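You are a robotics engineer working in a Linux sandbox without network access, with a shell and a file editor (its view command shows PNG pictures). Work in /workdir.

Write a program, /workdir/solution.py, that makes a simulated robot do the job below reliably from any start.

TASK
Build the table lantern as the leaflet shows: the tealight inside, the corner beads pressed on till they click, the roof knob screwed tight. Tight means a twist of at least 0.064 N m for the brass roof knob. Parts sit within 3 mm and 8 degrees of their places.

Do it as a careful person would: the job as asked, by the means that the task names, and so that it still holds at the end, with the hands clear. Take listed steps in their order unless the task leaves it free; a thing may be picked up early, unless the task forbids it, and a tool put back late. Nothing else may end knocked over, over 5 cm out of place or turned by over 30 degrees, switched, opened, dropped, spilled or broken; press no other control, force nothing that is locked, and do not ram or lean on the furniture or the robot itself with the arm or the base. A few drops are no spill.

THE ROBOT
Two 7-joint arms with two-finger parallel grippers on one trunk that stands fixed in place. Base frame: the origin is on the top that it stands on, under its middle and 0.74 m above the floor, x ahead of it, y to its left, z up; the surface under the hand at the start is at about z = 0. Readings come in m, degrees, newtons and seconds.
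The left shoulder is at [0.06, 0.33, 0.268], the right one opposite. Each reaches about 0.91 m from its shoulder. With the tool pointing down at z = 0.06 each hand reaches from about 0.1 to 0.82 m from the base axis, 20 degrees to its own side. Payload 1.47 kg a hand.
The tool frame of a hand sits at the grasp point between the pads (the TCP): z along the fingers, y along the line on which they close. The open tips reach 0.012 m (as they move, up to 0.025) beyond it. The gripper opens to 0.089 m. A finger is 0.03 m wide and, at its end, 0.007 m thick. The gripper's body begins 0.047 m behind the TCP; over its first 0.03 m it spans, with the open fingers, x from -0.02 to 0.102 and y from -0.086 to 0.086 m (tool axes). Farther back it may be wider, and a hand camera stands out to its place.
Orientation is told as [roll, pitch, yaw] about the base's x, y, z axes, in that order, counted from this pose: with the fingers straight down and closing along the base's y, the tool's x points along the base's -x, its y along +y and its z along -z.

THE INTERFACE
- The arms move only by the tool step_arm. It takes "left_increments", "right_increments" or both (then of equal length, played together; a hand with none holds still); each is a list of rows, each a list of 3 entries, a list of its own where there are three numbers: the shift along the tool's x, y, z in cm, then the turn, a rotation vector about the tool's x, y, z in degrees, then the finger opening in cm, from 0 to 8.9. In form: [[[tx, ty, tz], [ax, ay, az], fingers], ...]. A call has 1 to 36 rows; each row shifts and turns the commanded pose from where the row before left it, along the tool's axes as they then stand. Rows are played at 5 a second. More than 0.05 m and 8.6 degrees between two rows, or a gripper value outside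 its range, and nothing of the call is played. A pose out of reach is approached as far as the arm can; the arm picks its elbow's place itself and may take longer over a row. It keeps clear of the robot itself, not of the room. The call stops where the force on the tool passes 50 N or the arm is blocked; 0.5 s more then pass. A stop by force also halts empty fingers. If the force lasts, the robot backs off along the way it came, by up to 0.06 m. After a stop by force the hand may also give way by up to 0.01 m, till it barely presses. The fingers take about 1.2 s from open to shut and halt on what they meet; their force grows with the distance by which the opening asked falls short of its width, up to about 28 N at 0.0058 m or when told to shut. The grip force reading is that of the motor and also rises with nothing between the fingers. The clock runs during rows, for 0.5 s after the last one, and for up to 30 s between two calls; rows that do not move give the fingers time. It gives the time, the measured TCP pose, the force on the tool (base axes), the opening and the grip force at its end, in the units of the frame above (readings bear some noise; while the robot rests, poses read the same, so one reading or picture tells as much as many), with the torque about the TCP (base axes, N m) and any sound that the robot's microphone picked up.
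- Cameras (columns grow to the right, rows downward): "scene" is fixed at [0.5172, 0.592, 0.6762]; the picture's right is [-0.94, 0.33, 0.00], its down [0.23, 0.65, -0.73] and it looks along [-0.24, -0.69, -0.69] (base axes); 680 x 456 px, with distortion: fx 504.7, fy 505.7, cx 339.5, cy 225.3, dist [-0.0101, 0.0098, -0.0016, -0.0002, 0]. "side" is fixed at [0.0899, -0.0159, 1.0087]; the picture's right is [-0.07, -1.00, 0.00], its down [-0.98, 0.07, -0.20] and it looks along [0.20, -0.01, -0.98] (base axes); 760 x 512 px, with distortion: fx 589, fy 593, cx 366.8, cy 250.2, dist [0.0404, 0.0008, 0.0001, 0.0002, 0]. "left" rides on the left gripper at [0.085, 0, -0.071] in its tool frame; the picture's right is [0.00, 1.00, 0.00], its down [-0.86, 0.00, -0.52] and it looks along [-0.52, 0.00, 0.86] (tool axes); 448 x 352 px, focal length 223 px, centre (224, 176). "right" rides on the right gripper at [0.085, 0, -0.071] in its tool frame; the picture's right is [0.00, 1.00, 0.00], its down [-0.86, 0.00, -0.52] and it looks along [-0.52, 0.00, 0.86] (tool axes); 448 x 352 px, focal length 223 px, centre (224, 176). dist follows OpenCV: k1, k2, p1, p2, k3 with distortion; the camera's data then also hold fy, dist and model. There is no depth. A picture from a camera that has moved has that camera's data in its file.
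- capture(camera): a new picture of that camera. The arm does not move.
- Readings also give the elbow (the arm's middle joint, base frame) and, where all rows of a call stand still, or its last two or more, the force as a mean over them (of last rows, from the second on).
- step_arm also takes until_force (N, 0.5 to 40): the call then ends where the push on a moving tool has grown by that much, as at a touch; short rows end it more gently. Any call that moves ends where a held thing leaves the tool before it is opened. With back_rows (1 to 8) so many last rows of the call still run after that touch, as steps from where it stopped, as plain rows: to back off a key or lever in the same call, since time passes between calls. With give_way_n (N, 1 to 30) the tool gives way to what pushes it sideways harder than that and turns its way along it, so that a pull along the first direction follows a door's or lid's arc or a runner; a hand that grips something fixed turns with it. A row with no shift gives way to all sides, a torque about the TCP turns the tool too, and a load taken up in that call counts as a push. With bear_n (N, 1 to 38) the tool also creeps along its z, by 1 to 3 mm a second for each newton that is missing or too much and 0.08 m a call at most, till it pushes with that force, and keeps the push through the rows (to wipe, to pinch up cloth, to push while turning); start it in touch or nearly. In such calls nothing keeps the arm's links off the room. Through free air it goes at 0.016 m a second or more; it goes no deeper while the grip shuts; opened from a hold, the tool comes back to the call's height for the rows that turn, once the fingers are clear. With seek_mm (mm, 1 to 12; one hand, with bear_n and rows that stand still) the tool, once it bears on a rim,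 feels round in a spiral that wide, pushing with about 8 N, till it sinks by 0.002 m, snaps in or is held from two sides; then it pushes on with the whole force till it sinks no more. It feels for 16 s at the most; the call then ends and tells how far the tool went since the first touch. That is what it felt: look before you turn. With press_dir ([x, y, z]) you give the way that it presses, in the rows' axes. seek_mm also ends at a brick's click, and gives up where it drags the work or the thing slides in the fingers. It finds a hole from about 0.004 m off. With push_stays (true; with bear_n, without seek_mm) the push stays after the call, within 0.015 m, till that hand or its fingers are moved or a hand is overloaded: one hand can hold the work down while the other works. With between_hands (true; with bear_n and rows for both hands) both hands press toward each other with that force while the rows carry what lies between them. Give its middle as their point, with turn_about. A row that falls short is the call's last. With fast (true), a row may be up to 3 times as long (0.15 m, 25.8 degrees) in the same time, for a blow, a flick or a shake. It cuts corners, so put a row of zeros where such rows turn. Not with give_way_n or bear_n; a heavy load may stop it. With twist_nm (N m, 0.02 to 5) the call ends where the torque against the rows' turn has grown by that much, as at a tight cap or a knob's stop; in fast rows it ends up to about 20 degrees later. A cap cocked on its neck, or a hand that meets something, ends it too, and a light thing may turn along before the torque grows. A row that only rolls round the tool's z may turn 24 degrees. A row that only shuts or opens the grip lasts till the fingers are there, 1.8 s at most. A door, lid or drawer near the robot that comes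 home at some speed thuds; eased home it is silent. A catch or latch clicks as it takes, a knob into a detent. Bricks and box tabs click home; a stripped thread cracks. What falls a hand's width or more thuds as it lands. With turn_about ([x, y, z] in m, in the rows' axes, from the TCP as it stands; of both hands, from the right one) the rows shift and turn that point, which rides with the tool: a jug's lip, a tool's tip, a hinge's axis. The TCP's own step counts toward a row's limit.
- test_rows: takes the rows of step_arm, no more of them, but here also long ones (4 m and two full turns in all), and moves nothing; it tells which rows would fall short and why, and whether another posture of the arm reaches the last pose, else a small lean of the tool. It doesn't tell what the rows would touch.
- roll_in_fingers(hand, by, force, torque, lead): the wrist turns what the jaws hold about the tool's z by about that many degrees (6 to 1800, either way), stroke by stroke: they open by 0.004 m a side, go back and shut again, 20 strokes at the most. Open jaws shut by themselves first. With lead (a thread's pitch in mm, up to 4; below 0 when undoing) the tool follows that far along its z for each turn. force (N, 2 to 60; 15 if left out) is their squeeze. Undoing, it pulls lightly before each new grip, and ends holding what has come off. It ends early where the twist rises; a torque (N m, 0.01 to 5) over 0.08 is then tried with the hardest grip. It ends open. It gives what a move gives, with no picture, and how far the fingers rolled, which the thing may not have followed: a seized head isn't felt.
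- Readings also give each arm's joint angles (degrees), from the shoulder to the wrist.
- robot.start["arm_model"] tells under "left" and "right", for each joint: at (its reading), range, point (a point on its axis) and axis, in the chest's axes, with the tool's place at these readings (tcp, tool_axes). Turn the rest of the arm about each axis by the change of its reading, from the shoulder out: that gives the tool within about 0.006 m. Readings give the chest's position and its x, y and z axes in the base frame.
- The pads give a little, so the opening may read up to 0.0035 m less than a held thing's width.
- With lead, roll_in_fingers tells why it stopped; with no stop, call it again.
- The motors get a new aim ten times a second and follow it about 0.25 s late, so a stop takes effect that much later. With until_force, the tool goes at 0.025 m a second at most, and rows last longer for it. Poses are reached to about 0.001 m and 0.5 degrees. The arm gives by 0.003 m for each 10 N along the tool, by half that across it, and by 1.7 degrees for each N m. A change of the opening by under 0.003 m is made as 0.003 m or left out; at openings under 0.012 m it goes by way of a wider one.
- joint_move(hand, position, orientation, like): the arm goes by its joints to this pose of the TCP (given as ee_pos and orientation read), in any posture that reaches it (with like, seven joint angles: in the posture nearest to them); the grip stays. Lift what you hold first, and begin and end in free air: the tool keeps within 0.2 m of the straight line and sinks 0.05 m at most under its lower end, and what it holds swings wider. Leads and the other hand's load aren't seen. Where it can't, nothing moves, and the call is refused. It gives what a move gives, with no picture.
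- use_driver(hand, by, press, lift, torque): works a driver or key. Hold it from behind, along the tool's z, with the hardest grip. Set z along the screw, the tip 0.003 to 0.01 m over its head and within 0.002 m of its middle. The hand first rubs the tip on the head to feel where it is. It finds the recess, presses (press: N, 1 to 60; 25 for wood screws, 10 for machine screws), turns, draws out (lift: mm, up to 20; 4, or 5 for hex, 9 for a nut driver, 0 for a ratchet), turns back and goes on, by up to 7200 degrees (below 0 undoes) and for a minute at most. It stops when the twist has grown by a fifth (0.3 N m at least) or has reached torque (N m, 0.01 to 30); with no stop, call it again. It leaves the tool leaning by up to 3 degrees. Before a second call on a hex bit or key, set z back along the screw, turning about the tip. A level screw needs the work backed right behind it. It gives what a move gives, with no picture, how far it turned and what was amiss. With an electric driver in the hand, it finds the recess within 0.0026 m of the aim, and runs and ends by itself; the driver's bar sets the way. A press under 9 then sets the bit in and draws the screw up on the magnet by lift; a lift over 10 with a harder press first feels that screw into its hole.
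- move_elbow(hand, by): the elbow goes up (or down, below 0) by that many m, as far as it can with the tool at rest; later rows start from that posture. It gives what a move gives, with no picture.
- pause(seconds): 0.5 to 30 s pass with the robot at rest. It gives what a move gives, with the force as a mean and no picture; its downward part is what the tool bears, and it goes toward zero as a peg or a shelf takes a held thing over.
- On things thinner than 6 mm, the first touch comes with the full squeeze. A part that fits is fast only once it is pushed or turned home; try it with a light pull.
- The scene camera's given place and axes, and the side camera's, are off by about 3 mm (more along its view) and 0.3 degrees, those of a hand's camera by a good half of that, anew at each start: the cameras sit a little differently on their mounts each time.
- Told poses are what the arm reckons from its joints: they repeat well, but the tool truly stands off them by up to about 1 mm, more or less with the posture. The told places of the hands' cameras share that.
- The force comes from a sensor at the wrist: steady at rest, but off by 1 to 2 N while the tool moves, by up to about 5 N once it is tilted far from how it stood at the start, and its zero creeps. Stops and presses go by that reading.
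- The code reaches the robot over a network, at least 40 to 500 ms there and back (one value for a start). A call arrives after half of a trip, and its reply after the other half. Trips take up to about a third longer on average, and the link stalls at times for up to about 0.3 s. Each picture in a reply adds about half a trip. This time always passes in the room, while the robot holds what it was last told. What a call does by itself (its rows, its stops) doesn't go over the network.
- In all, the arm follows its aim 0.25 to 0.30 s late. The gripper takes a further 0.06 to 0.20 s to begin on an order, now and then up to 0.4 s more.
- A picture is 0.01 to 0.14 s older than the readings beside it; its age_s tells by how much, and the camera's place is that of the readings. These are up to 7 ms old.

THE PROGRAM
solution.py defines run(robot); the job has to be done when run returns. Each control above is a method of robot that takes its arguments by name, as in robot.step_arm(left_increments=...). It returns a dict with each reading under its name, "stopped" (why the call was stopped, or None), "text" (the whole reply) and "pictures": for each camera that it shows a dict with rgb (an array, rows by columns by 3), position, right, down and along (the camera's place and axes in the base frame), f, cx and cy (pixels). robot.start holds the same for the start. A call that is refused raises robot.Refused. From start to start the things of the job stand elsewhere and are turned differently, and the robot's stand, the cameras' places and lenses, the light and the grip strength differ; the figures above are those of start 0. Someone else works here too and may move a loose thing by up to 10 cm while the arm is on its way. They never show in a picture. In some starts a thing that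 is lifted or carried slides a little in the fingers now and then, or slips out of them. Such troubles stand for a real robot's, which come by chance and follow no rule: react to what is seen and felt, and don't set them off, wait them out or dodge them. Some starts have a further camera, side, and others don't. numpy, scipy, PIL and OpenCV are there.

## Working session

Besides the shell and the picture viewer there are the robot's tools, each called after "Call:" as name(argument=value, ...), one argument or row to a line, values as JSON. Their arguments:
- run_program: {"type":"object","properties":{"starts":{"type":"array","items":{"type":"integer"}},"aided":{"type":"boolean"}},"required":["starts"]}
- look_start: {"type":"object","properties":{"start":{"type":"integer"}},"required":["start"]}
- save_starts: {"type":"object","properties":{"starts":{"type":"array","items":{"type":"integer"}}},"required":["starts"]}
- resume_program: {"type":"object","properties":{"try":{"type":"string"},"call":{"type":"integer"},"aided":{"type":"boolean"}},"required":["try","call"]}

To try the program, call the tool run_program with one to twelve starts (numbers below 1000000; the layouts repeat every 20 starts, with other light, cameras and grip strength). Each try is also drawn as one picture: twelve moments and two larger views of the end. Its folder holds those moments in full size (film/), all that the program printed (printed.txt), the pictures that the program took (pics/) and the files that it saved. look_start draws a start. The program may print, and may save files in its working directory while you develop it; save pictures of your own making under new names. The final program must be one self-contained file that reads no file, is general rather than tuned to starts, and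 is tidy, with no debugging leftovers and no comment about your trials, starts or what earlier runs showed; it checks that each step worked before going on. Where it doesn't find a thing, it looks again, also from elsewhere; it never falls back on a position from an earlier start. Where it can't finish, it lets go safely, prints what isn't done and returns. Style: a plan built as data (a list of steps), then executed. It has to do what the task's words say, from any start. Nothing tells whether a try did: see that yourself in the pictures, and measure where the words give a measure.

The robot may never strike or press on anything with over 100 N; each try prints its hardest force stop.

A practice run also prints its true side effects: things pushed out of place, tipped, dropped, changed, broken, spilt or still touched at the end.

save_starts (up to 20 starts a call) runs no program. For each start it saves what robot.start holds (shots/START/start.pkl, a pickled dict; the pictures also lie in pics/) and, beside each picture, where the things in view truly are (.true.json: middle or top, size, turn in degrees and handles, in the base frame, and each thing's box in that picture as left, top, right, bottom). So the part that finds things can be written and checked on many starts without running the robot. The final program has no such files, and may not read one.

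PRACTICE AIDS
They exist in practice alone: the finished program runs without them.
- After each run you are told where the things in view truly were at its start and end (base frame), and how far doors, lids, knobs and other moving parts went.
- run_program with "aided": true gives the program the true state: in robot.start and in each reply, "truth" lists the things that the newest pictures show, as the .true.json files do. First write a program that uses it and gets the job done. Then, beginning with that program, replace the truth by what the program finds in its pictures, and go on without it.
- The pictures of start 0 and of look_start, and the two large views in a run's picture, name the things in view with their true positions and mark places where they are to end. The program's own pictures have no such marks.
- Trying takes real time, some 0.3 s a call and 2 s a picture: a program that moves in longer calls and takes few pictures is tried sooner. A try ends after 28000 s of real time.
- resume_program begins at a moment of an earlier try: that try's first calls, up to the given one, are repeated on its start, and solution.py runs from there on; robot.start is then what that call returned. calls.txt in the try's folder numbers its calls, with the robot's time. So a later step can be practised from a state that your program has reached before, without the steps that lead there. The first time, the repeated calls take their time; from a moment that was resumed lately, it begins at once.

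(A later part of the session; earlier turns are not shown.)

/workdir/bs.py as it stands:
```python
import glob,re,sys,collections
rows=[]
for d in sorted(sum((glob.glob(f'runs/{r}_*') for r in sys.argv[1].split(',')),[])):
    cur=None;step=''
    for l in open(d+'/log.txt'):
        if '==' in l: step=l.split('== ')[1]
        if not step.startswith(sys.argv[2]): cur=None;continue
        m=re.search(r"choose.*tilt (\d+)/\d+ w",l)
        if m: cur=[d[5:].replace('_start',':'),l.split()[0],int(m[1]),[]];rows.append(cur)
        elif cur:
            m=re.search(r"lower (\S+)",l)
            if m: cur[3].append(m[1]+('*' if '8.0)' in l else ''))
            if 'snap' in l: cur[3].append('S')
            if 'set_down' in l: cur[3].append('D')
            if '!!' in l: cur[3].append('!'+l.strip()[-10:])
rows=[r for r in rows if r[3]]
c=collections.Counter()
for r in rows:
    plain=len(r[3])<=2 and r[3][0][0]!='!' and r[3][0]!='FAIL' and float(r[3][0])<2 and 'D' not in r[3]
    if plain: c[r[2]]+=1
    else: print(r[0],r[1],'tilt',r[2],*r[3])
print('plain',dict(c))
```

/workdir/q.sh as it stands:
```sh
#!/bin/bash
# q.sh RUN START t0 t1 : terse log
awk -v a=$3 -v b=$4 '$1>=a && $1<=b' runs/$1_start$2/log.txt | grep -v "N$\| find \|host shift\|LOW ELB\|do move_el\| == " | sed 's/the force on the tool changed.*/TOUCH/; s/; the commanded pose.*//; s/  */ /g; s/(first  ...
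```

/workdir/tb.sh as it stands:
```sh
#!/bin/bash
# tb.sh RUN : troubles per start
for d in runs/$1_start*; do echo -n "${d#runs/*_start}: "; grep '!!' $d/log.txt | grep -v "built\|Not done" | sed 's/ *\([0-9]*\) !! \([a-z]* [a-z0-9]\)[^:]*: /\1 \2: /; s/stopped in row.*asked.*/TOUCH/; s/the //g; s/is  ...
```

Call:
run_program(
  starts=[100,102,106,107,108,109,110,111,112,113,114,115],
)

```text
start 100: the program ran to its end; ended at 1231 s after 597 calls; force stops 0; side effects: none; picture: runs/043_start100/film.png
truly, at the start (base frame, m): lantern base middle [0.319, 0.032, 0.066], turned -86.0 degrees; brass tealight dish middle [0.204, -0.095, 0.007], turned -164.0 degrees; tealight middle [0.352, -0.096, 0.009], turned 9.0 degrees; grooved post middle [0.478, 0.272, 0.062], turned 95.0 degrees; grooved post middle [0.483, 0.219, 0.062], turned -175.0 degrees; grooved post middle [0.487, 0.165, 0.062], turned 95.0 degrees; grooved post middle [0.492, 0.111, 0.062], turned -175.0 degrees; red window panel middle [0.494, -0.157, 0.052], turned -90.0 degrees; yellow window panel middle [0.414, -0.273, 0.052], turned -90.0 degrees; green window panel middle [0.494, -0.273, 0.052], turned -90.0 degrees; blue window panel middle [0.414, -0.157, 0.052], turned -90.0 degrees; square frame middle [0.31, 0.222, 0.019], turned -84.0 degrees; copper roof middle [0.226, -0.233, 0.029], turned 30.0 degrees; white corner bead middle [0.499, 0.033, 0.008], turned 75.0 degrees; white corner bead middle [0.447, -0.049, 0.008], turned -39.0 degrees; white corner bead middle [0.189, 0.039, 0.008], turned 111.0 degrees
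truly, at the end (base frame, m): lantern base middle [0.322, 0.031, 0.066], turned -89.0 degrees; brass tealight dish middle [0.322, 0.032, 0.021], turned -163.0 degrees; tealight middle [0.322, 0.032, 0.026], turned -19.0 degrees; grooved post middle [0.371, 0.082, 0.064], turned -179.0 degrees; grooved post middle [0.27, 0.08, 0.064], turned -87.0 degrees; grooved post middle [0.273, -0.02, 0.064], turned 0.0 degrees; grooved post middle [0.373, -0.018, 0.064], turned 91.0 degrees; red window panel middle [0.272, 0.03, 0.066], turned -89.0 degrees; yellow window panel middle [0.323, -0.019, 0.066], turned -179.0 degrees; green window panel middle [0.372, 0.032, 0.066], turned -89.0 degrees; blue window panel middle [0.32, 0.081, 0.066], turned 1.0 degrees; square frame middle [0.322, 0.031, 0.119], turned -89.0 degrees; copper roof middle [0.322, 0.032, 0.145], turned 91.0 degrees; white corner bead middle [0.273, -0.02, 0.131], turned 46.0 degrees; white corner bead middle [0.37, 0.083, 0.131], turned 24.0 degrees; white corner bead middle [0.27, 0.08, 0.131], turned 145.0 degrees
t1231 The lantern is built.

start 102: the program ran to its end; ended at 1310 s after 575 calls; force stops 0; side effects: none; picture: runs/043_start102/film.png
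truly, at the start (base frame, m): lantern base middle [0.344, -0.007, 0.066], turned -6.0 degrees; brass tealight dish middle [0.105, -0.195, 0.007], turned 109.0 degrees; tealight middle [0.337, -0.367, 0.009], turned -35.0 degrees; grooved post middle [0.479, 0.246, 0.062], turned 86.0 degrees; grooved post middle [0.475, 0.192, 0.062], turned 176.0 degrees; grooved post middle [0.472, 0.138, 0.062], turned 86.0 degrees; grooved post middle [0.468, 0.084, 0.062], turned 176.0 degrees; red window panel middle [0.494, -0.157, 0.052], turned -90.0 degrees; yellow window panel middle [0.414, -0.273, 0.052], turned -90.0 degrees; green window panel middle [0.494, -0.273, 0.052], turned -90.0 degrees; blue window panel middle [0.414, -0.157, 0.052], turned -90.0 degrees; square frame middle [0.207, 0.2, 0.019], turned -67.0 degrees; copper roof middle [0.629, -0.289, 0.029], turned -92.0 degrees; white corner bead middle [0.569, 0.34, 0.008], turned -61.0 degrees; white corner bead middle [0.481, -0.056, 0.008], turned -101.0 degrees; white corner bead middle [0.242, -0.131, 0.008], turned -113.0 degrees
truly, at the end (base frame, m): lantern base middle [0.347, -0.006, 0.066], turned -8.0 degrees; tealight middle [0.347, -0.005, 0.026], turned -43.0 degrees; grooved post middle [0.404, 0.037, 0.064], turned 172.0 degrees; grooved post middle [0.305, 0.051, 0.064], turned -98.0 degrees; grooved post middle [0.29, -0.048, 0.064], turned -8.0 degrees; grooved post middle [0.389, -0.062, 0.064], turned 81.0 degrees; red window panel middle [0.298, 0.002, 0.066], turned -98.0 degrees; yellow window panel middle [0.339, -0.055, 0.066], turned 172.0 degrees; green window panel middle [0.397, -0.013, 0.066], turned -98.0 degrees; blue window panel middle [0.354, 0.044, 0.066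], turned -8.0 degrees; square frame middle [0.347, -0.005, 0.119], turned -98.0 degrees; copper roof middle [0.347, -0.005, 0.145], turned -99.0 degrees; white corner bead middle [0.304, 0.051, 0.131], turned -106.0 degrees; white corner bead middle [0.389, -0.062, 0.131], turned -119.0 degrees; white corner bead middle [0.403, 0.037, 0.131], turned -90.0 degrees; white corner bead middle [0.29, -0.048, 0.131], turned -74.0 degrees
t1310 The lantern is built.

start 106: the program ran to its end; ended at 1345 s after 681 calls; force stops 0; side effects: none; picture: runs/043_start106/film.png
truly, at the start (base frame, m): lantern base middle [0.347, 0.01, 0.066], turned -90.0 degrees; brass tealight dish middle [0.289, -0.122, 0.007], turned 71.0 degrees; tealight middle [0.499, 0.001, 0.009], turned -69.0 degrees; grooved post middle [0.476, 0.275, 0.062], turned 89.0 degrees; grooved post middle [0.475, 0.221, 0.062], turned 179.0 degrees; grooved post middle [0.475, 0.167, 0.062], turned 89.0 degrees; grooved post middle [0.474, 0.113, 0.062], turned 179.0 degrees; red window panel middle [0.494, -0.157, 0.052], turned -90.0 degrees; yellow window panel middle [0.414, -0.273, 0.052], turned -90.0 degrees; green window panel middle [0.494, -0.273, 0.052], turned -90.0 degrees; blue window panel middle [0.414, -0.157, 0.052], turned -90.0 degrees; square frame middle [0.194, 0.196, 0.019], turned -123.0 degrees; copper roof middle [0.222, -0.327, 0.029], turned -44.0 degrees; white corner bead middle [0.367, -0.119, 0.008], turned 101.0 degrees; white corner bead middle [0.447, -0.061, 0.008], turned 6.0 degrees; white corner bead middle [0.147, -0.053, 0.008], turned -157.0 degrees
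truly, at the end (base frame, m): lantern base middle [0.282, -0.064, 0.066], turned -90.0 degrees; brass tealight dish middle [0.283, -0.064, 0.021], turned 44.0 degrees; tealight middle [0.283, -0.064, 0.026], turned 20.0 degrees; grooved post middle [0.333, -0.014, 0.064], turned -180.0 degrees; grooved post middle [0.233, -0.013, 0.064], turned -90.0 degrees; grooved post middle [0.232, -0.114, 0.064], turned -1.0 degrees; grooved post middle [0.333, -0.114, 0.064], turned 90.0 degrees; red window panel middle [0.233, -0.063, 0.066], turned 90.0 degrees; yellow window panel middle [0.282, -0.114, 0.066], turned 180.0 degrees; green window panel middle [0.333, -0.064, 0.066], turned -90.0 degrees; blue window panel middle [0.283, -0.014, 0.066], turned 0.0 degrees; square frame middle [0.283, -0.064, 0.119], turned 180.0 degrees; copper roof middle [0.283, -0.064, 0.145], turned -1.0 degrees; white corner bead middle [0.232, -0.114, 0.131], turned 141.0 degrees; white corner bead middle [0.332, -0.114, 0.131], turned 114.0 degrees; white corner bead middle [0.333, -0.014, 0.131], turned -156.0 degrees
t1345 The lantern is built.

start 107: the program ran to its end; ended at 1297 s after 769 calls; force stops 0; side effects: none; picture: runs/043_start107/film.png
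truly, at the start (base frame, m): lantern base middle [0.35, 0.041, 0.066], turned -92.0 degrees; brass tealight dish middle [0.322, -0.075, 0.007], turned 163.0 degrees; tealight middle [0.221, -0.043, 0.009], turned -161.0 degrees; grooved post middle [0.445, 0.323, 0.062], turned 95.0 degrees; grooved post middle [0.451, 0.27, 0.062], turned -175.0 degrees; grooved post middle [0.456, 0.216, 0.062], turned 95.0 degrees; grooved post middle [0.461, 0.162, 0.062], turned -175.0 degrees; red window panel middle [0.494, -0.157, 0.052], turned -90.0 degrees; yellow window panel middle [0.414, -0.273, 0.052], turned -90.0 degrees; green window panel middle [0.494, -0.273, 0.052], turned -90.0 degrees; blue window panel middle [0.414, -0.157, 0.052], turned -90.0 degrees; square frame middle [0.319, 0.216, 0.019], turned -86.0 degrees; copper roof middle [0.292, -0.311, 0.029], turned -114.0 degrees; white corner bead middle [0.173, 0.143, 0.008], turned -147.0 degrees; white corner bead middle [0.502, 0.025, 0.008], turned 17.0 degrees; white corner bead middle [0.459, -0.017, 0.008], turned -37.0 degrees
truly, at the end (base frame, m): lantern base middle [0.351, 0.036, 0.066], turned -91.0 degrees; brass tealight dish middle [0.351, 0.036, 0.021], turned 164.0 degrees; tealight middle [0.351, 0.036, 0.026], turned -132.0 degrees; grooved post middle [0.401, -0.015, 0.064], turned 89.0 degrees; grooved post middle [0.403, 0.085, 0.064], turned 179.0 degrees; grooved post middle [0.302, 0.087, 0.064], turned -91.0 degrees; grooved post middle [0.301, -0.013, 0.064], turned -1.0 degrees; red window panel middle [0.302, 0.037, 0.066], turned 89.0 degrees; yellow window panel middle [0.351, -0.014, 0.066], turned 179.0 degrees; green window panel middle [0.402, 0.035, 0.066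], turned -91.0 degrees; blue window panel middle [0.352, 0.086, 0.066], turned -2.0 degrees; square frame middle [0.351, 0.037, 0.119], turned -91.0 degrees; copper roof middle [0.2, -0.136, 0.029], turned -58.0 degrees; white corner bead middle [0.302, 0.087, 0.131], turned -148.0 degrees; white corner bead middle [0.3, -0.013, 0.131], turned -15.0 degrees; white corner bead middle [0.4, -0.015, 0.131], turned -37.0 degrees
t1118 Not done: knob screwed tight; hands clear

start 108: the program ran to its end; ended at 1181 s after 596 calls; force stops 0; side effects: none; picture: runs/043_start108/film.png
truly, at the start (base frame, m): lantern base middle [0.386, -0.193, 0.066], turned 91.0 degrees; brass tealight dish middle [0.219, -0.165, 0.007], turned -31.0 degrees; tealight middle [0.348, -0.441, 0.009], turned -6.0 degrees; grooved post middle [0.474, 0.099, 0.062], turned 88.0 degrees; grooved post middle [0.472, 0.045, 0.062], turned 178.0 degrees; grooved post middle [0.471, -0.009, 0.062], turned 88.0 degrees; grooved post middle [0.469, -0.063, 0.062], turned 178.0 degrees; red window panel middle [0.494, -0.357, 0.052], turned -90.0 degrees; yellow window panel middle [0.414, -0.473, 0.052], turned -90.0 degrees; green window panel middle [0.494, -0.473, 0.052], turned -90.0 degrees; blue window panel middle [0.414, -0.357, 0.052], turned -90.0 degrees; square frame middle [0.261, -0.012, 0.019], turned -89.0 degrees; copper roof middle [0.161, -0.486, 0.029], turned -77.0 degrees; white corner bead middle [0.261, -0.354, 0.008], turned -65.0 degrees; white corner bead middle [0.489, -0.201, 0.008], turned -74.0 degrees; white corner bead middle [0.376, 0.052, 0.008], turned 148.0 degrees
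truly, at the end (base frame, m): lantern base middle [0.352, -0.19, 0.066], turned 89.0 degrees; brass tealight dish middle [0.352, -0.19, 0.021], turned -92.0 degrees; grooved post middle [0.403, -0.141, 0.064], turned -180.0 degrees; grooved post middle [0.303, -0.139, 0.064], turned -90.0 degrees; grooved post middle [0.301, -0.24, 0.064], turned -2.0 degrees; grooved post middle [0.401, -0.241, 0.064], turned 89.0 degrees; red window panel middle [0.302, -0.189, 0.066], turned -91.0 degrees; yellow window panel middle [0.352, -0.24, 0.066], turned -1.0 degrees; green window panel middle [0.402, -0.191, 0.066], turned -91.0 degrees; blue window panel middle [0.353, -0.14, 0.066], turned 179.0 degrees; square frame middle [0.352, -0.19, 0.119], turned -91.0 degrees; copper roof middle [0.352, -0.191, 0.145], turned -1.0 degrees; white corner bead middle [0.303, -0.139, 0.131], turned -34.0 degrees; white corner bead middle [0.401, -0.241, 0.131], turned -80.0 degrees; white corner bead middle [0.403, -0.141, 0.131], turned 119.0 degrees; white corner bead middle [0.301, -0.239, 0.131], turned -69.0 degrees
t1181 The lantern is built.

start 109: the program ran to its end; ended at 1301 s after 674 calls; force stops 0; side effects: none; picture: runs/043_start109/film.png
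truly, at the start (base frame, m): lantern base middle [0.232, -0.019, 0.066], turned 80.0 degrees; brass tealight dish middle [0.183, -0.314, 0.007], turned -14.0 degrees; tealight middle [0.091, -0.157, 0.009], turned 148.0 degrees; grooved post middle [0.384, 0.232, 0.062], turned 96.0 degrees; grooved post middle [0.39, 0.178, 0.062], turned -174.0 degrees; grooved post middle [0.395, 0.125, 0.062], turned 96.0 degrees; grooved post middle [0.401, 0.071, 0.062], turned -174.0 degrees; red window panel middle [0.45, -0.232, 0.052], turned -91.0 degrees; yellow window panel middle [0.367, -0.346, 0.052], turned -91.0 degrees; green window panel middle [0.447, -0.348, 0.052], turned -91.0 degrees; blue window panel middle [0.37, -0.23, 0.052], turned -91.0 degrees; square frame middle [0.206, 0.178, 0.019], turned -60.0 degrees; copper roof middle [0.247, -0.43, 0.029], turned 56.0 degrees; white corner bead middle [0.247, -0.144, 0.008], turned -67.0 degrees; white corner bead middle [0.551, -0.318, 0.008], turned 173.0 degrees; white corner bead middle [0.28, -0.199, 0.008], turned -102.0 degrees
truly, at the end (base frame, m): lantern base middle [0.242, -0.013, 0.066], turned 78.0 degrees; brass tealight dish middle [0.242, -0.014, 0.021], turned 62.0 degrees; tealight middle [0.242, -0.014, 0.026], turned 110.0 degrees; grooved post middle [0.28, -0.073, 0.064], turned 77.0 degrees; grooved post middle [0.204, 0.047, 0.064], turned -102.0 degrees; grooved post middle [0.182, -0.052, 0.064], turned -13.0 degrees; grooved post middle [0.302, 0.025, 0.064], turned 167.0 degrees; red window panel middle [0.193, -0.003, 0.066], turned -102.0 degrees; yellow window panel middle [0.231, -0.062, 0.066], turned -12.0 degrees; green window panel middle [0.291, -0.024, 0.066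], turned 78.0 degrees; blue window panel middle [0.253, 0.036, 0.066], turned -12.0 degrees; square frame middle [0.242, -0.013, 0.119], turned -102.0 degrees; copper roof middle [0.243, -0.013, 0.145], turned 167.0 degrees; white corner bead middle [0.28, -0.073, 0.131], turned -20.0 degrees; white corner bead middle [0.182, -0.051, 0.131], turned -139.0 degrees; white corner bead middle [0.301, 0.025, 0.131], turned -81.0 degrees
t1301 The lantern is built.

start 110: the program ran to its end; ended at 1091 s after 546 calls; force stops 0; side effects: none; picture: runs/043_start110/film.png
truly, at the start (base frame, m): lantern base middle [0.343, -0.02, 0.066], turned -89.0 degrees; brass tealight dish middle [0.336, -0.163, 0.007], turned -169.0 degrees; tealight middle [0.141, -0.084, 0.009], turned 52.0 degrees; grooved post middle [0.465, 0.299, 0.062], turned 98.0 degrees; grooved post middle [0.472, 0.245, 0.062], turned -172.0 degrees; grooved post middle [0.479, 0.192, 0.062], turned 98.0 degrees; grooved post middle [0.486, 0.138, 0.062], turned -172.0 degrees; red window panel middle [0.487, -0.174, 0.052], turned -89.0 degrees; yellow window panel middle [0.408, -0.291, 0.052], turned -89.0 degrees; green window panel middle [0.488, -0.29, 0.052], turned -89.0 degrees; blue window panel middle [0.407, -0.175, 0.052], turned -89.0 degrees; square frame middle [0.256, 0.218, 0.019], turned -59.0 degrees; copper roof middle [0.201, -0.263, 0.029], turned 168.0 degrees; white corner bead middle [0.469, -0.033, 0.008], turned 52.0 degrees; white corner bead middle [0.232, -0.108, 0.008], turned 0.0 degrees; white corner bead middle [0.55, -0.282, 0.008], turned 72.0 degrees
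truly, at the end (base frame, m): lantern base middle [0.346, -0.02, 0.066], turned -91.0 degrees; brass tealight dish middle [0.346, -0.021, 0.021], turned -78.0 degrees; tealight middle [0.346, -0.02, 0.026], turned 111.0 degrees; grooved post middle [0.296, 0.03, 0.064], turned -90.0 degrees; grooved post middle [0.396, 0.029, 0.064], turned 178.0 degrees; grooved post middle [0.295, -0.07, 0.064], turned 0.0 degrees; grooved post middle [0.395, -0.071, 0.064], turned 89.0 degrees; red window panel middle [0.296, -0.02, 0.066], turned 89.0 degrees; yellow window panel middle [0.345, -0.07, 0.066], turned 179.0 degrees; green window panel middle [0.395, -0.021, 0.066], turned -90.0 degrees; blue window panel middle [0.346, 0.03, 0.066], turned -1.0 degrees; square frame middle [0.346, -0.02, 0.119], turned -91.0 degrees; copper roof middle [0.346, -0.02, 0.145], turned 179.0 degrees; white corner bead middle [0.395, -0.071, 0.131], turned 20.0 degrees; white corner bead middle [0.295, -0.07, 0.131], turned -7.0 degrees; white corner bead middle [0.396, 0.029, 0.131], turned 96.0 degrees
t1090 The lantern is built.

start 111: the program ran to its end; ended at 1444 s after 732 calls; force stops 0; side effects: none; picture: runs/043_start111/film.png
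truly, at the start (base frame, m): lantern base middle [0.233, 0.014, 0.066], turned -99.0 degrees; brass tealight dish middle [0.33, -0.287, 0.007], turned 52.0 degrees; tealight middle [0.406, -0.027, 0.009], turned -29.0 degrees; grooved post middle [0.476, 0.285, 0.062], turned 91.0 degrees; grooved post middle [0.477, 0.231, 0.062], turned -179.0 degrees; grooved post middle [0.478, 0.177, 0.062], turned 91.0 degrees; grooved post middle [0.479, 0.123, 0.062], turned -179.0 degrees; red window panel middle [0.494, -0.157, 0.052], turned -90.0 degrees; yellow window panel middle [0.414, -0.273, 0.052], turned -90.0 degrees; green window panel middle [0.494, -0.273, 0.052], turned -90.0 degrees; blue window panel middle [0.414, -0.157, 0.052], turned -90.0 degrees; square frame middle [0.262, 0.207, 0.019], turned -61.0 degrees; copper roof middle [0.215, -0.226, 0.029], turned 80.0 degrees; white corner bead middle [0.382, 0.238, 0.008], turned -40.0 degrees; white corner bead middle [0.302, -0.163, 0.008], turned 56.0 degrees; white corner bead middle [0.58, -0.262, 0.008], turned -111.0 degrees
truly, at the end (base frame, m): lantern base middle [0.234, 0.012, 0.066], turned -99.0 degrees; brass tealight dish middle [0.234, 0.013, 0.021], turned 70.0 degrees; tealight middle [0.234, 0.012, 0.026], turned -67.0 degrees; grooved post middle [0.292, 0.054, 0.064], turned 171.0 degrees; grooved post middle [0.193, 0.07, 0.064], turned -99.0 degrees; grooved post middle [0.177, -0.029, 0.064], turned -8.0 degrees; grooved post middle [0.276, -0.045, 0.064], turned 80.0 degrees; red window panel middle [0.185, 0.02, 0.066], turned -99.0 degrees; yellow window panel middle [0.227, -0.037, 0.066], turned -9.0 degrees; green window panel middle [0.284, 0.004, 0.066], turned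 -99.0 degrees; blue window panel middle [0.242, 0.062, 0.066], turned -9.0 degrees; square frame middle [0.234, 0.012, 0.119], turned -99.0 degrees; copper roof middle [0.234, 0.012, 0.145], turned 170.0 degrees; white corner bead middle [0.276, -0.045, 0.131], turned -89.0 degrees; white corner bead middle [0.291, 0.054, 0.131], turned 76.0 degrees; white corner bead middle [0.177, -0.03, 0.131], turned -62.0 degrees
t1444 The lantern is built.

start 112: the program ran to its end; ended at 1007 s after 548 calls; force stops 0; side effects: none; picture: runs/043_start112/film.png
truly, at the start (base frame, m): lantern base middle [0.218, 0.018, 0.066], turned -149.0 degrees; brass tealight dish middle [-0.009, -0.184, 0.007], turned 161.0 degrees; tealight middle [0.049, -0.103, 0.009], turned 165.0 degrees; grooved post middle [0.333, 0.318, 0.062], turned 92.0 degrees; grooved post middle [0.335, 0.264, 0.062], turned -178.0 degrees; grooved post middle [0.337, 0.21, 0.062], turned 92.0 degrees; grooved post middle [0.339, 0.156, 0.062], turned -178.0 degrees; red window panel middle [0.396, -0.185, 0.052], turned -88.0 degrees; yellow window panel middle [0.32, -0.304, 0.052], turned -88.0 degrees; green window panel middle [0.4, -0.301, 0.052], turned -88.0 degrees; blue window panel middle [0.316, -0.188, 0.052], turned -88.0 degrees; square frame middle [0.217, 0.21, 0.019], turned -90.0 degrees; copper roof middle [0.223, -0.364, 0.029], turned 177.0 degrees; white corner bead middle [0.125, 0.157, 0.008], turned 134.0 degrees; white corner bead middle [0.391, 0.018, 0.008], turned -75.0 degrees; white corner bead middle [0.387, -0.029, 0.008], turned -124.0 degrees
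truly, at the end (base frame, m): lantern base middle [0.224, 0.018, 0.066], turned -150.0 degrees; brass tealight dish middle [0.224, 0.018, 0.021], turned 45.0 degrees; tealight middle [0.224, 0.018, 0.026], turned 135.0 degrees; grooved post middle [0.292, 0.0, 0.064], turned 120.0 degrees; grooved post middle [0.206, -0.05, 0.064], turned 30.0 degrees; grooved post middle [0.155, 0.036, 0.064], turned -60.0 degrees; grooved post middle [0.242, 0.087, 0.064], turned -150.0 degrees; red window panel middle [0.181, -0.007, 0.066], turned -60.0 degrees; yellow window panel middle [0.249, -0.025, 0.066], turned -150.0 degrees; green window panel middle [0.267, 0.043, 0.066], turned -60.0 degrees; blue window panel middle [0.199, 0.061, 0.066], turned -150.0 degrees; square frame middle [0.224, 0.019, 0.119], turned -150.0 degrees; copper roof middle [0.224, 0.019, 0.145], turned -60.0 degrees; white corner bead middle [0.292, 0.0, 0.131], turned -170.0 degrees; white corner bead middle [0.242, 0.087, 0.131], turned -105.0 degrees; white corner bead middle [0.155, 0.036, 0.131], turned -159.0 degrees
t1007 The lantern is built.

start 113: the program ran to its end; ended at 1184 s after 557 calls; force stops 0; side effects: none; picture: runs/043_start113/film.png
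truly, at the start (base frame, m): lantern base middle [0.301, -0.034, 0.066], turned -93.0 degrees; brass tealight dish middle [0.012, -0.094, 0.007], turned -77.0 degrees; tealight middle [0.164, -0.167, 0.009], turned -133.0 degrees; grooved post middle [0.431, 0.261, 0.062], turned 79.0 degrees; grooved post middle [0.42, 0.208, 0.062], turned 169.0 degrees; grooved post middle [0.41, 0.155, 0.062], turned 79.0 degrees; grooved post middle [0.399, 0.102, 0.062], turned 169.0 degrees; red window panel middle [0.445, -0.207, 0.052], turned -90.0 degrees; yellow window panel middle [0.365, -0.323, 0.052], turned -90.0 degrees; green window panel middle [0.444, -0.323, 0.052], turned -90.0 degrees; blue window panel middle [0.365, -0.207, 0.052], turned -90.0 degrees; square frame middle [0.193, 0.165, 0.019], turned -104.0 degrees; copper roof middle [0.188, -0.336, 0.029], turned -179.0 degrees; white corner bead middle [0.405, -0.082, 0.008], turned 45.0 degrees; white corner bead middle [0.274, -0.202, 0.008], turned -33.0 degrees; white corner bead middle [0.409, -0.021, 0.008], turned 112.0 degrees
truly, at the end (base frame, m): lantern base middle [0.305, -0.035, 0.066], turned -93.0 degrees; brass tealight dish middle [0.304, -0.034, 0.021], turned -19.0 degrees; tealight middle [0.304, -0.035, 0.026], turned 134.0 degrees; grooved post middle [0.352, -0.088, 0.064], turned 87.0 degrees; grooved post middle [0.252, -0.082, 0.064], turned -4.0 degrees; grooved post middle [0.358, 0.013, 0.064], turned 176.0 degrees; grooved post middle [0.257, 0.018, 0.064], turned -93.0 degrees; red window panel middle [0.255, -0.032, 0.066], turned 87.0 degrees; yellow window panel middle [0.302, -0.085, 0.066], turned 177.0 degrees; green window panel middle [0.354, -0.037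, 0.066], turned -93.0 degrees; blue window panel middle [0.307, 0.015, 0.066], turned -3.0 degrees; square frame middle [0.305, -0.035, 0.119], turned -93.0 degrees; copper roof middle [0.305, -0.034, 0.145], turned -93.0 degrees; white corner bead middle [0.252, -0.082, 0.131], turned 73.0 degrees; white corner bead middle [0.357, 0.013, 0.131], turned -38.0 degrees; white corner bead middle [0.352, -0.087, 0.131], turned 110.0 degrees
t1184 The lantern is built.

start 114: the program ran to its end; ended at 1017 s after 518 calls; force stops 0; side effects: none; picture: runs/043_start114/film.png
truly, at the start (base frame, m): lantern base middle [0.322, 0.018, 0.066], turned 169.0 degrees; brass tealight dish middle [0.347, -0.249, 0.007], turned 179.0 degrees; tealight middle [0.558, -0.257, 0.009], turned -3.0 degrees; grooved post middle [0.495, 0.226, 0.062], turned 90.0 degrees; grooved post middle [0.494, 0.172, 0.062], turned 180.0 degrees; grooved post middle [0.494, 0.118, 0.062], turned 90.0 degrees; grooved post middle [0.494, 0.064, 0.062], turned 180.0 degrees; red window panel middle [0.494, -0.157, 0.052], turned -90.0 degrees; yellow window panel middle [0.414, -0.273, 0.052], turned -90.0 degrees; green window panel middle [0.494, -0.273, 0.052], turned -90.0 degrees; blue window panel middle [0.414, -0.157, 0.052], turned -90.0 degrees; square frame middle [0.359, 0.253, 0.019], turned -114.0 degrees; copper roof middle [0.205, -0.353, 0.029], turned 165.0 degrees; white corner bead middle [0.325, -0.138, 0.008], turned 8.0 degrees; white corner bead middle [0.362, -0.168, 0.008], turned 37.0 degrees; white corner bead middle [0.484, -0.041, 0.008], turned 126.0 degrees
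truly, at the end (base frame, m): lantern base middle [0.322, 0.017, 0.066], turned 169.0 degrees; brass tealight dish middle [0.322, 0.017, 0.021], turned -165.0 degrees; tealight middle [0.322, 0.017, 0.026], turned 76.0 degrees; grooved post middle [0.381, 0.056, 0.064], turned 169.0 degrees; grooved post middle [0.282, 0.076, 0.064], turned -102.0 degrees; grooved post middle [0.361, -0.042, 0.064], turned 79.0 degrees; grooved post middle [0.262, -0.022, 0.064], turned -11.0 degrees; red window panel middle [0.272, 0.027, 0.066], turned -102.0 degrees; yellow window panel middle [0.312, -0.032, 0.066], turned -11.0 degrees; green window panel middle [0.371, 0.007, 0.066], turned -101.0 degrees; blue window panel middle [0.331, 0.066, 0.066], turned -11.0 degrees; square frame middle [0.322, 0.017, 0.119], turned -102.0 degrees; copper roof middle [0.322, 0.017, 0.145], turned 168.0 degrees; white corner bead middle [0.38, 0.056, 0.131], turned 28.0 degrees; white corner bead middle [0.282, 0.076, 0.131], turned 54.0 degrees; white corner bead middle [0.263, -0.022, 0.131], turned 115.0 degrees
t1017 The lantern is built.

start 115: the program ran to its end; ended at 1282 s after 677 calls; force stops 0; side effects: none; picture: runs/043_start115/film.png
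truly, at the start (base frame, m): lantern base middle [0.337, -0.031, 0.066], turned -95.0 degrees; brass tealight dish middle [0.214, -0.08, 0.007], turned -120.0 degrees; tealight middle [0.27, -0.192, 0.009], turned -52.0 degrees; grooved post middle [0.434, 0.247, 0.062], turned 105.0 degrees; grooved post middle [0.448, 0.195, 0.062], turned -165.0 degrees; grooved post middle [0.463, 0.143, 0.062], turned 105.0 degrees; grooved post middle [0.477, 0.091, 0.062], turned -165.0 degrees; red window panel middle [0.48, -0.183, 0.052], turned -89.0 degrees; yellow window panel middle [0.403, -0.301, 0.052], turned -89.0 degrees; green window panel middle [0.482, -0.299, 0.052], turned -89.0 degrees; blue window panel middle [0.4, -0.185, 0.052], turned -89.0 degrees; square frame middle [0.317, 0.16, 0.019], turned -90.0 degrees; copper roof middle [0.259, -0.293, 0.029], turned 174.0 degrees; white corner bead middle [0.188, 0.162, 0.008], turned 132.0 degrees; white corner bead middle [0.439, -0.053, 0.008], turned -169.0 degrees; white corner bead middle [0.158, -0.207, 0.008], turned -98.0 degrees
truly, at the end (base frame, m): lantern base middle [0.342, -0.033, 0.066], turned -94.0 degrees; brass tealight dish middle [0.342, -0.033, 0.021], turned -153.0 degrees; tealight middle [0.342, -0.033, 0.026], turned -56.0 degrees; grooved post middle [0.395, 0.014, 0.064], turned 176.0 degrees; grooved post middle [0.295, 0.021, 0.064], turned -95.0 degrees; grooved post middle [0.288, -0.079, 0.064], turned -5.0 degrees; grooved post middle [0.388, -0.087, 0.064], turned 86.0 degrees; red window panel middle [0.292, -0.029, 0.066], turned 86.0 degrees; yellow window panel middle [0.338, -0.083, 0.066], turned 176.0 degrees; green window panel middle [0.392, -0.037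, 0.066], turned -94.0 degrees; blue window panel middle [0.345, 0.017, 0.066], turned -4.0 degrees; square frame middle [0.342, -0.033, 0.119], turned -94.0 degrees; copper roof middle [0.342, -0.033, 0.145], turned 175.0 degrees; white corner bead middle [0.395, 0.013, 0.131], turned 140.0 degrees; white corner bead middle [0.388, -0.086, 0.131], turned 18.0 degrees; white corner bead middle [0.295, 0.02, 0.131], turned -71.0 degrees
t1282 The lantern is built.
```

```bash
cd /workdir; cp -r src src_043; ./tb.sh 043 14; python bs.py 043 knob; ./q.sh 043 107 830 1130 | sed 's/ y\[-*0. 1. 0.\]//; s/ lean 0 z\[0. 0. 1.\]//'| cut -c1-130 | head -60
```

```text
100: 418 blue p: blue panel gone;745 bead 2: bead gone;
102: 1024 knob s: knob gone;
106: 743 bead 4: bead SLIP;807 bead 4: bead is out of reach;
107: 949 knob s: knob does not go in;964 knob s: TOUCH;983 knob s: TOUCH;1002 knob s: TOUCH;1022 knob s: TOUCH;1041 knob s: TOUCH;1060 knob s: TOUCH;1079 knob s: TOUCH;1098 knob s: TOUCH;1118 knob s: TOUCH;1122 let g: TOUCH;1141 let g: TOUCH;1160 let g: TOUCH;1179 let g: knob SLIP;
108: 201 tealight i: tealight SLIP;816 bead 4: bead is out of reach;
109: 351 post 1: TOUCH;412 post 1: post gone;
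110: 726 bead 4: bead gone;
111: 739 bead 4: bead SLIP;1055 roof o: roof gone;
112: 
113: 
114: 
115: 902 knob s: knob gone;
043:102 1004 tilt 0 !ere it was
043:107 770 tilt 20 0.0 D
043:107 876 tilt 0 1.9 2.3 2.2 1.9 2.3 7.0 2.3 ! not go in D !e tool got D !e tool got D !e tool got D !e tool got D !e tool got D !e tool got D !e tool got D !e tool got D !e tool got !ands clear D !e tool got D !e tool got D !e tool got D !he fingers !to be seen
043:111 1145 tilt 30 0.5 D
043:115 887 tilt 0 !ere it was
043:115 965 tilt 20 0.7 D
plain {0: 11}
#87 #88 #89 #90  876 locate 4 knob c[199. -140. 9.6] s0.93 
 876 choose r knob c[199. -140. 9.6]  tilt 0/0 w20)
#91  887 part knob [0.14 0.08 0. ] s1.00  
#92  893 part knob [0.09 -0.11 0. ] s0.82  
#93  903 held [0.09 0.12 -0.94 -0. 0. -0. ] s1.00  
 903 lantern [352.28 33.96 0.4 -0.03 0.12 -1.13] s0.86  
 908 lower 1.9 off [-0.14 0.21] F [-0.3 -1.0 0.5] ) stop
#94  910 held [-0.02 0.01 -0.19 0. -0. 0. ] s0.96  
 910 lantern [352.3 34.07 0.15 0.03 0.04 -1.15] s0.74  
 914 lower 2.3 off [0.13 0.08] F [-0.7 -0.7 0.5] ) stop
#95  917 held [-0.01 -0.09 0.18 0. 0. 0. ] s0.96  
 917 lantern [352.3 34.43 0.06 0.06 0.04 -1.21] s0.77  
 922 lower 2.2 off [0.31 0.13] F [-0.3 -1.0 0.6] ) stop
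#96  924 held [0.01 0.01 -0.07 0. 0. 0. ] s0.93  
 924 lantern [352.29 34.4 0.57 -0.04 -0.06 -1.38] s0.75  
 928 lower 1.9 off [-0.03 0.29] F [-0.3 -1.1 0.5] ) stop
#97  931 held [-0.01 0.21 -0.19 -0. -0. 0. ] s0.96  
 931 lantern [352.19 34.51 0.34 -0.02 0.07 -1.17] s0.74  
 935 lower 2.3 off [0.71 0.18] F [-0.5 -0.9 0.3] ) stop
#98  938 held [0.06 -0.45 0.26 0. 0. 0. ] s0.96  
 938 lantern [352.39 34.47 0.3 -0.02 0.11 -1.12] s0.77  
 941 lower 7.0 off [0.63 0.25] F [-0.9 -1.4 0.2] ) stop
#99  943 held [-0.06 0.25 -0.09 0. 0. -0. ] s0.96  
 943 lantern [352.16 35.27 0.11 0.01 0.04 -0.76] s0.72  
 948 lower 2.3 off [0.07 0.32] F [-0.6 -1.0 0.4] ) stop
 949 !! the knob does not go in
 964 set_down [200. -140. 0. 0. 0. 30.] FAIL
 964 !! stopped in row 1 right hand): TOUCH
 983 set_down [200. -140. 0. 0. 0. 30.] FAIL
 983 !! stopped in row 1 right hand): TOUCH
 1002 set_down [200. -140. 0. 0. 0. 60.] FAIL
 1002 !! stopped in row 1 right hand): TOUCH
 1022 set_down [200. -140. 0. 0. 0. 60.] FAIL
 1022 !! stopped in row 1 right hand): TOUCH
 1041 set_down [200. -140. 0. 0. 0. 60.] FAIL
 1041 !! stopped in row 1 right hand): TOUCH
 1060 set_down [200. -140. 0. 0. 0. 60.] FAIL
 1060 !! stopped in row 1 right hand): TOUCH
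 1079 set_down [200. -140. 0. 0. 0. 60.] FAIL
 1079 !! stopped in row 1 right hand): TOUCH
 1098 set_down [200. -140. 0. 0. 0. 60.] FAIL
 1098 !! stopped in row 1 right hand): TOUCH
 1118 set_down [200. -140. 0. 0. 0. 60.] FAIL
 1118 !! stopped in row 1 right hand): TOUCH
 1118 !! knob screwed tight; hands clear
 1122 set_down [200. -140. 0. 0. 0. 60.] FAIL
 1122 !! stopped in row 1 right hand): TOUCH
```

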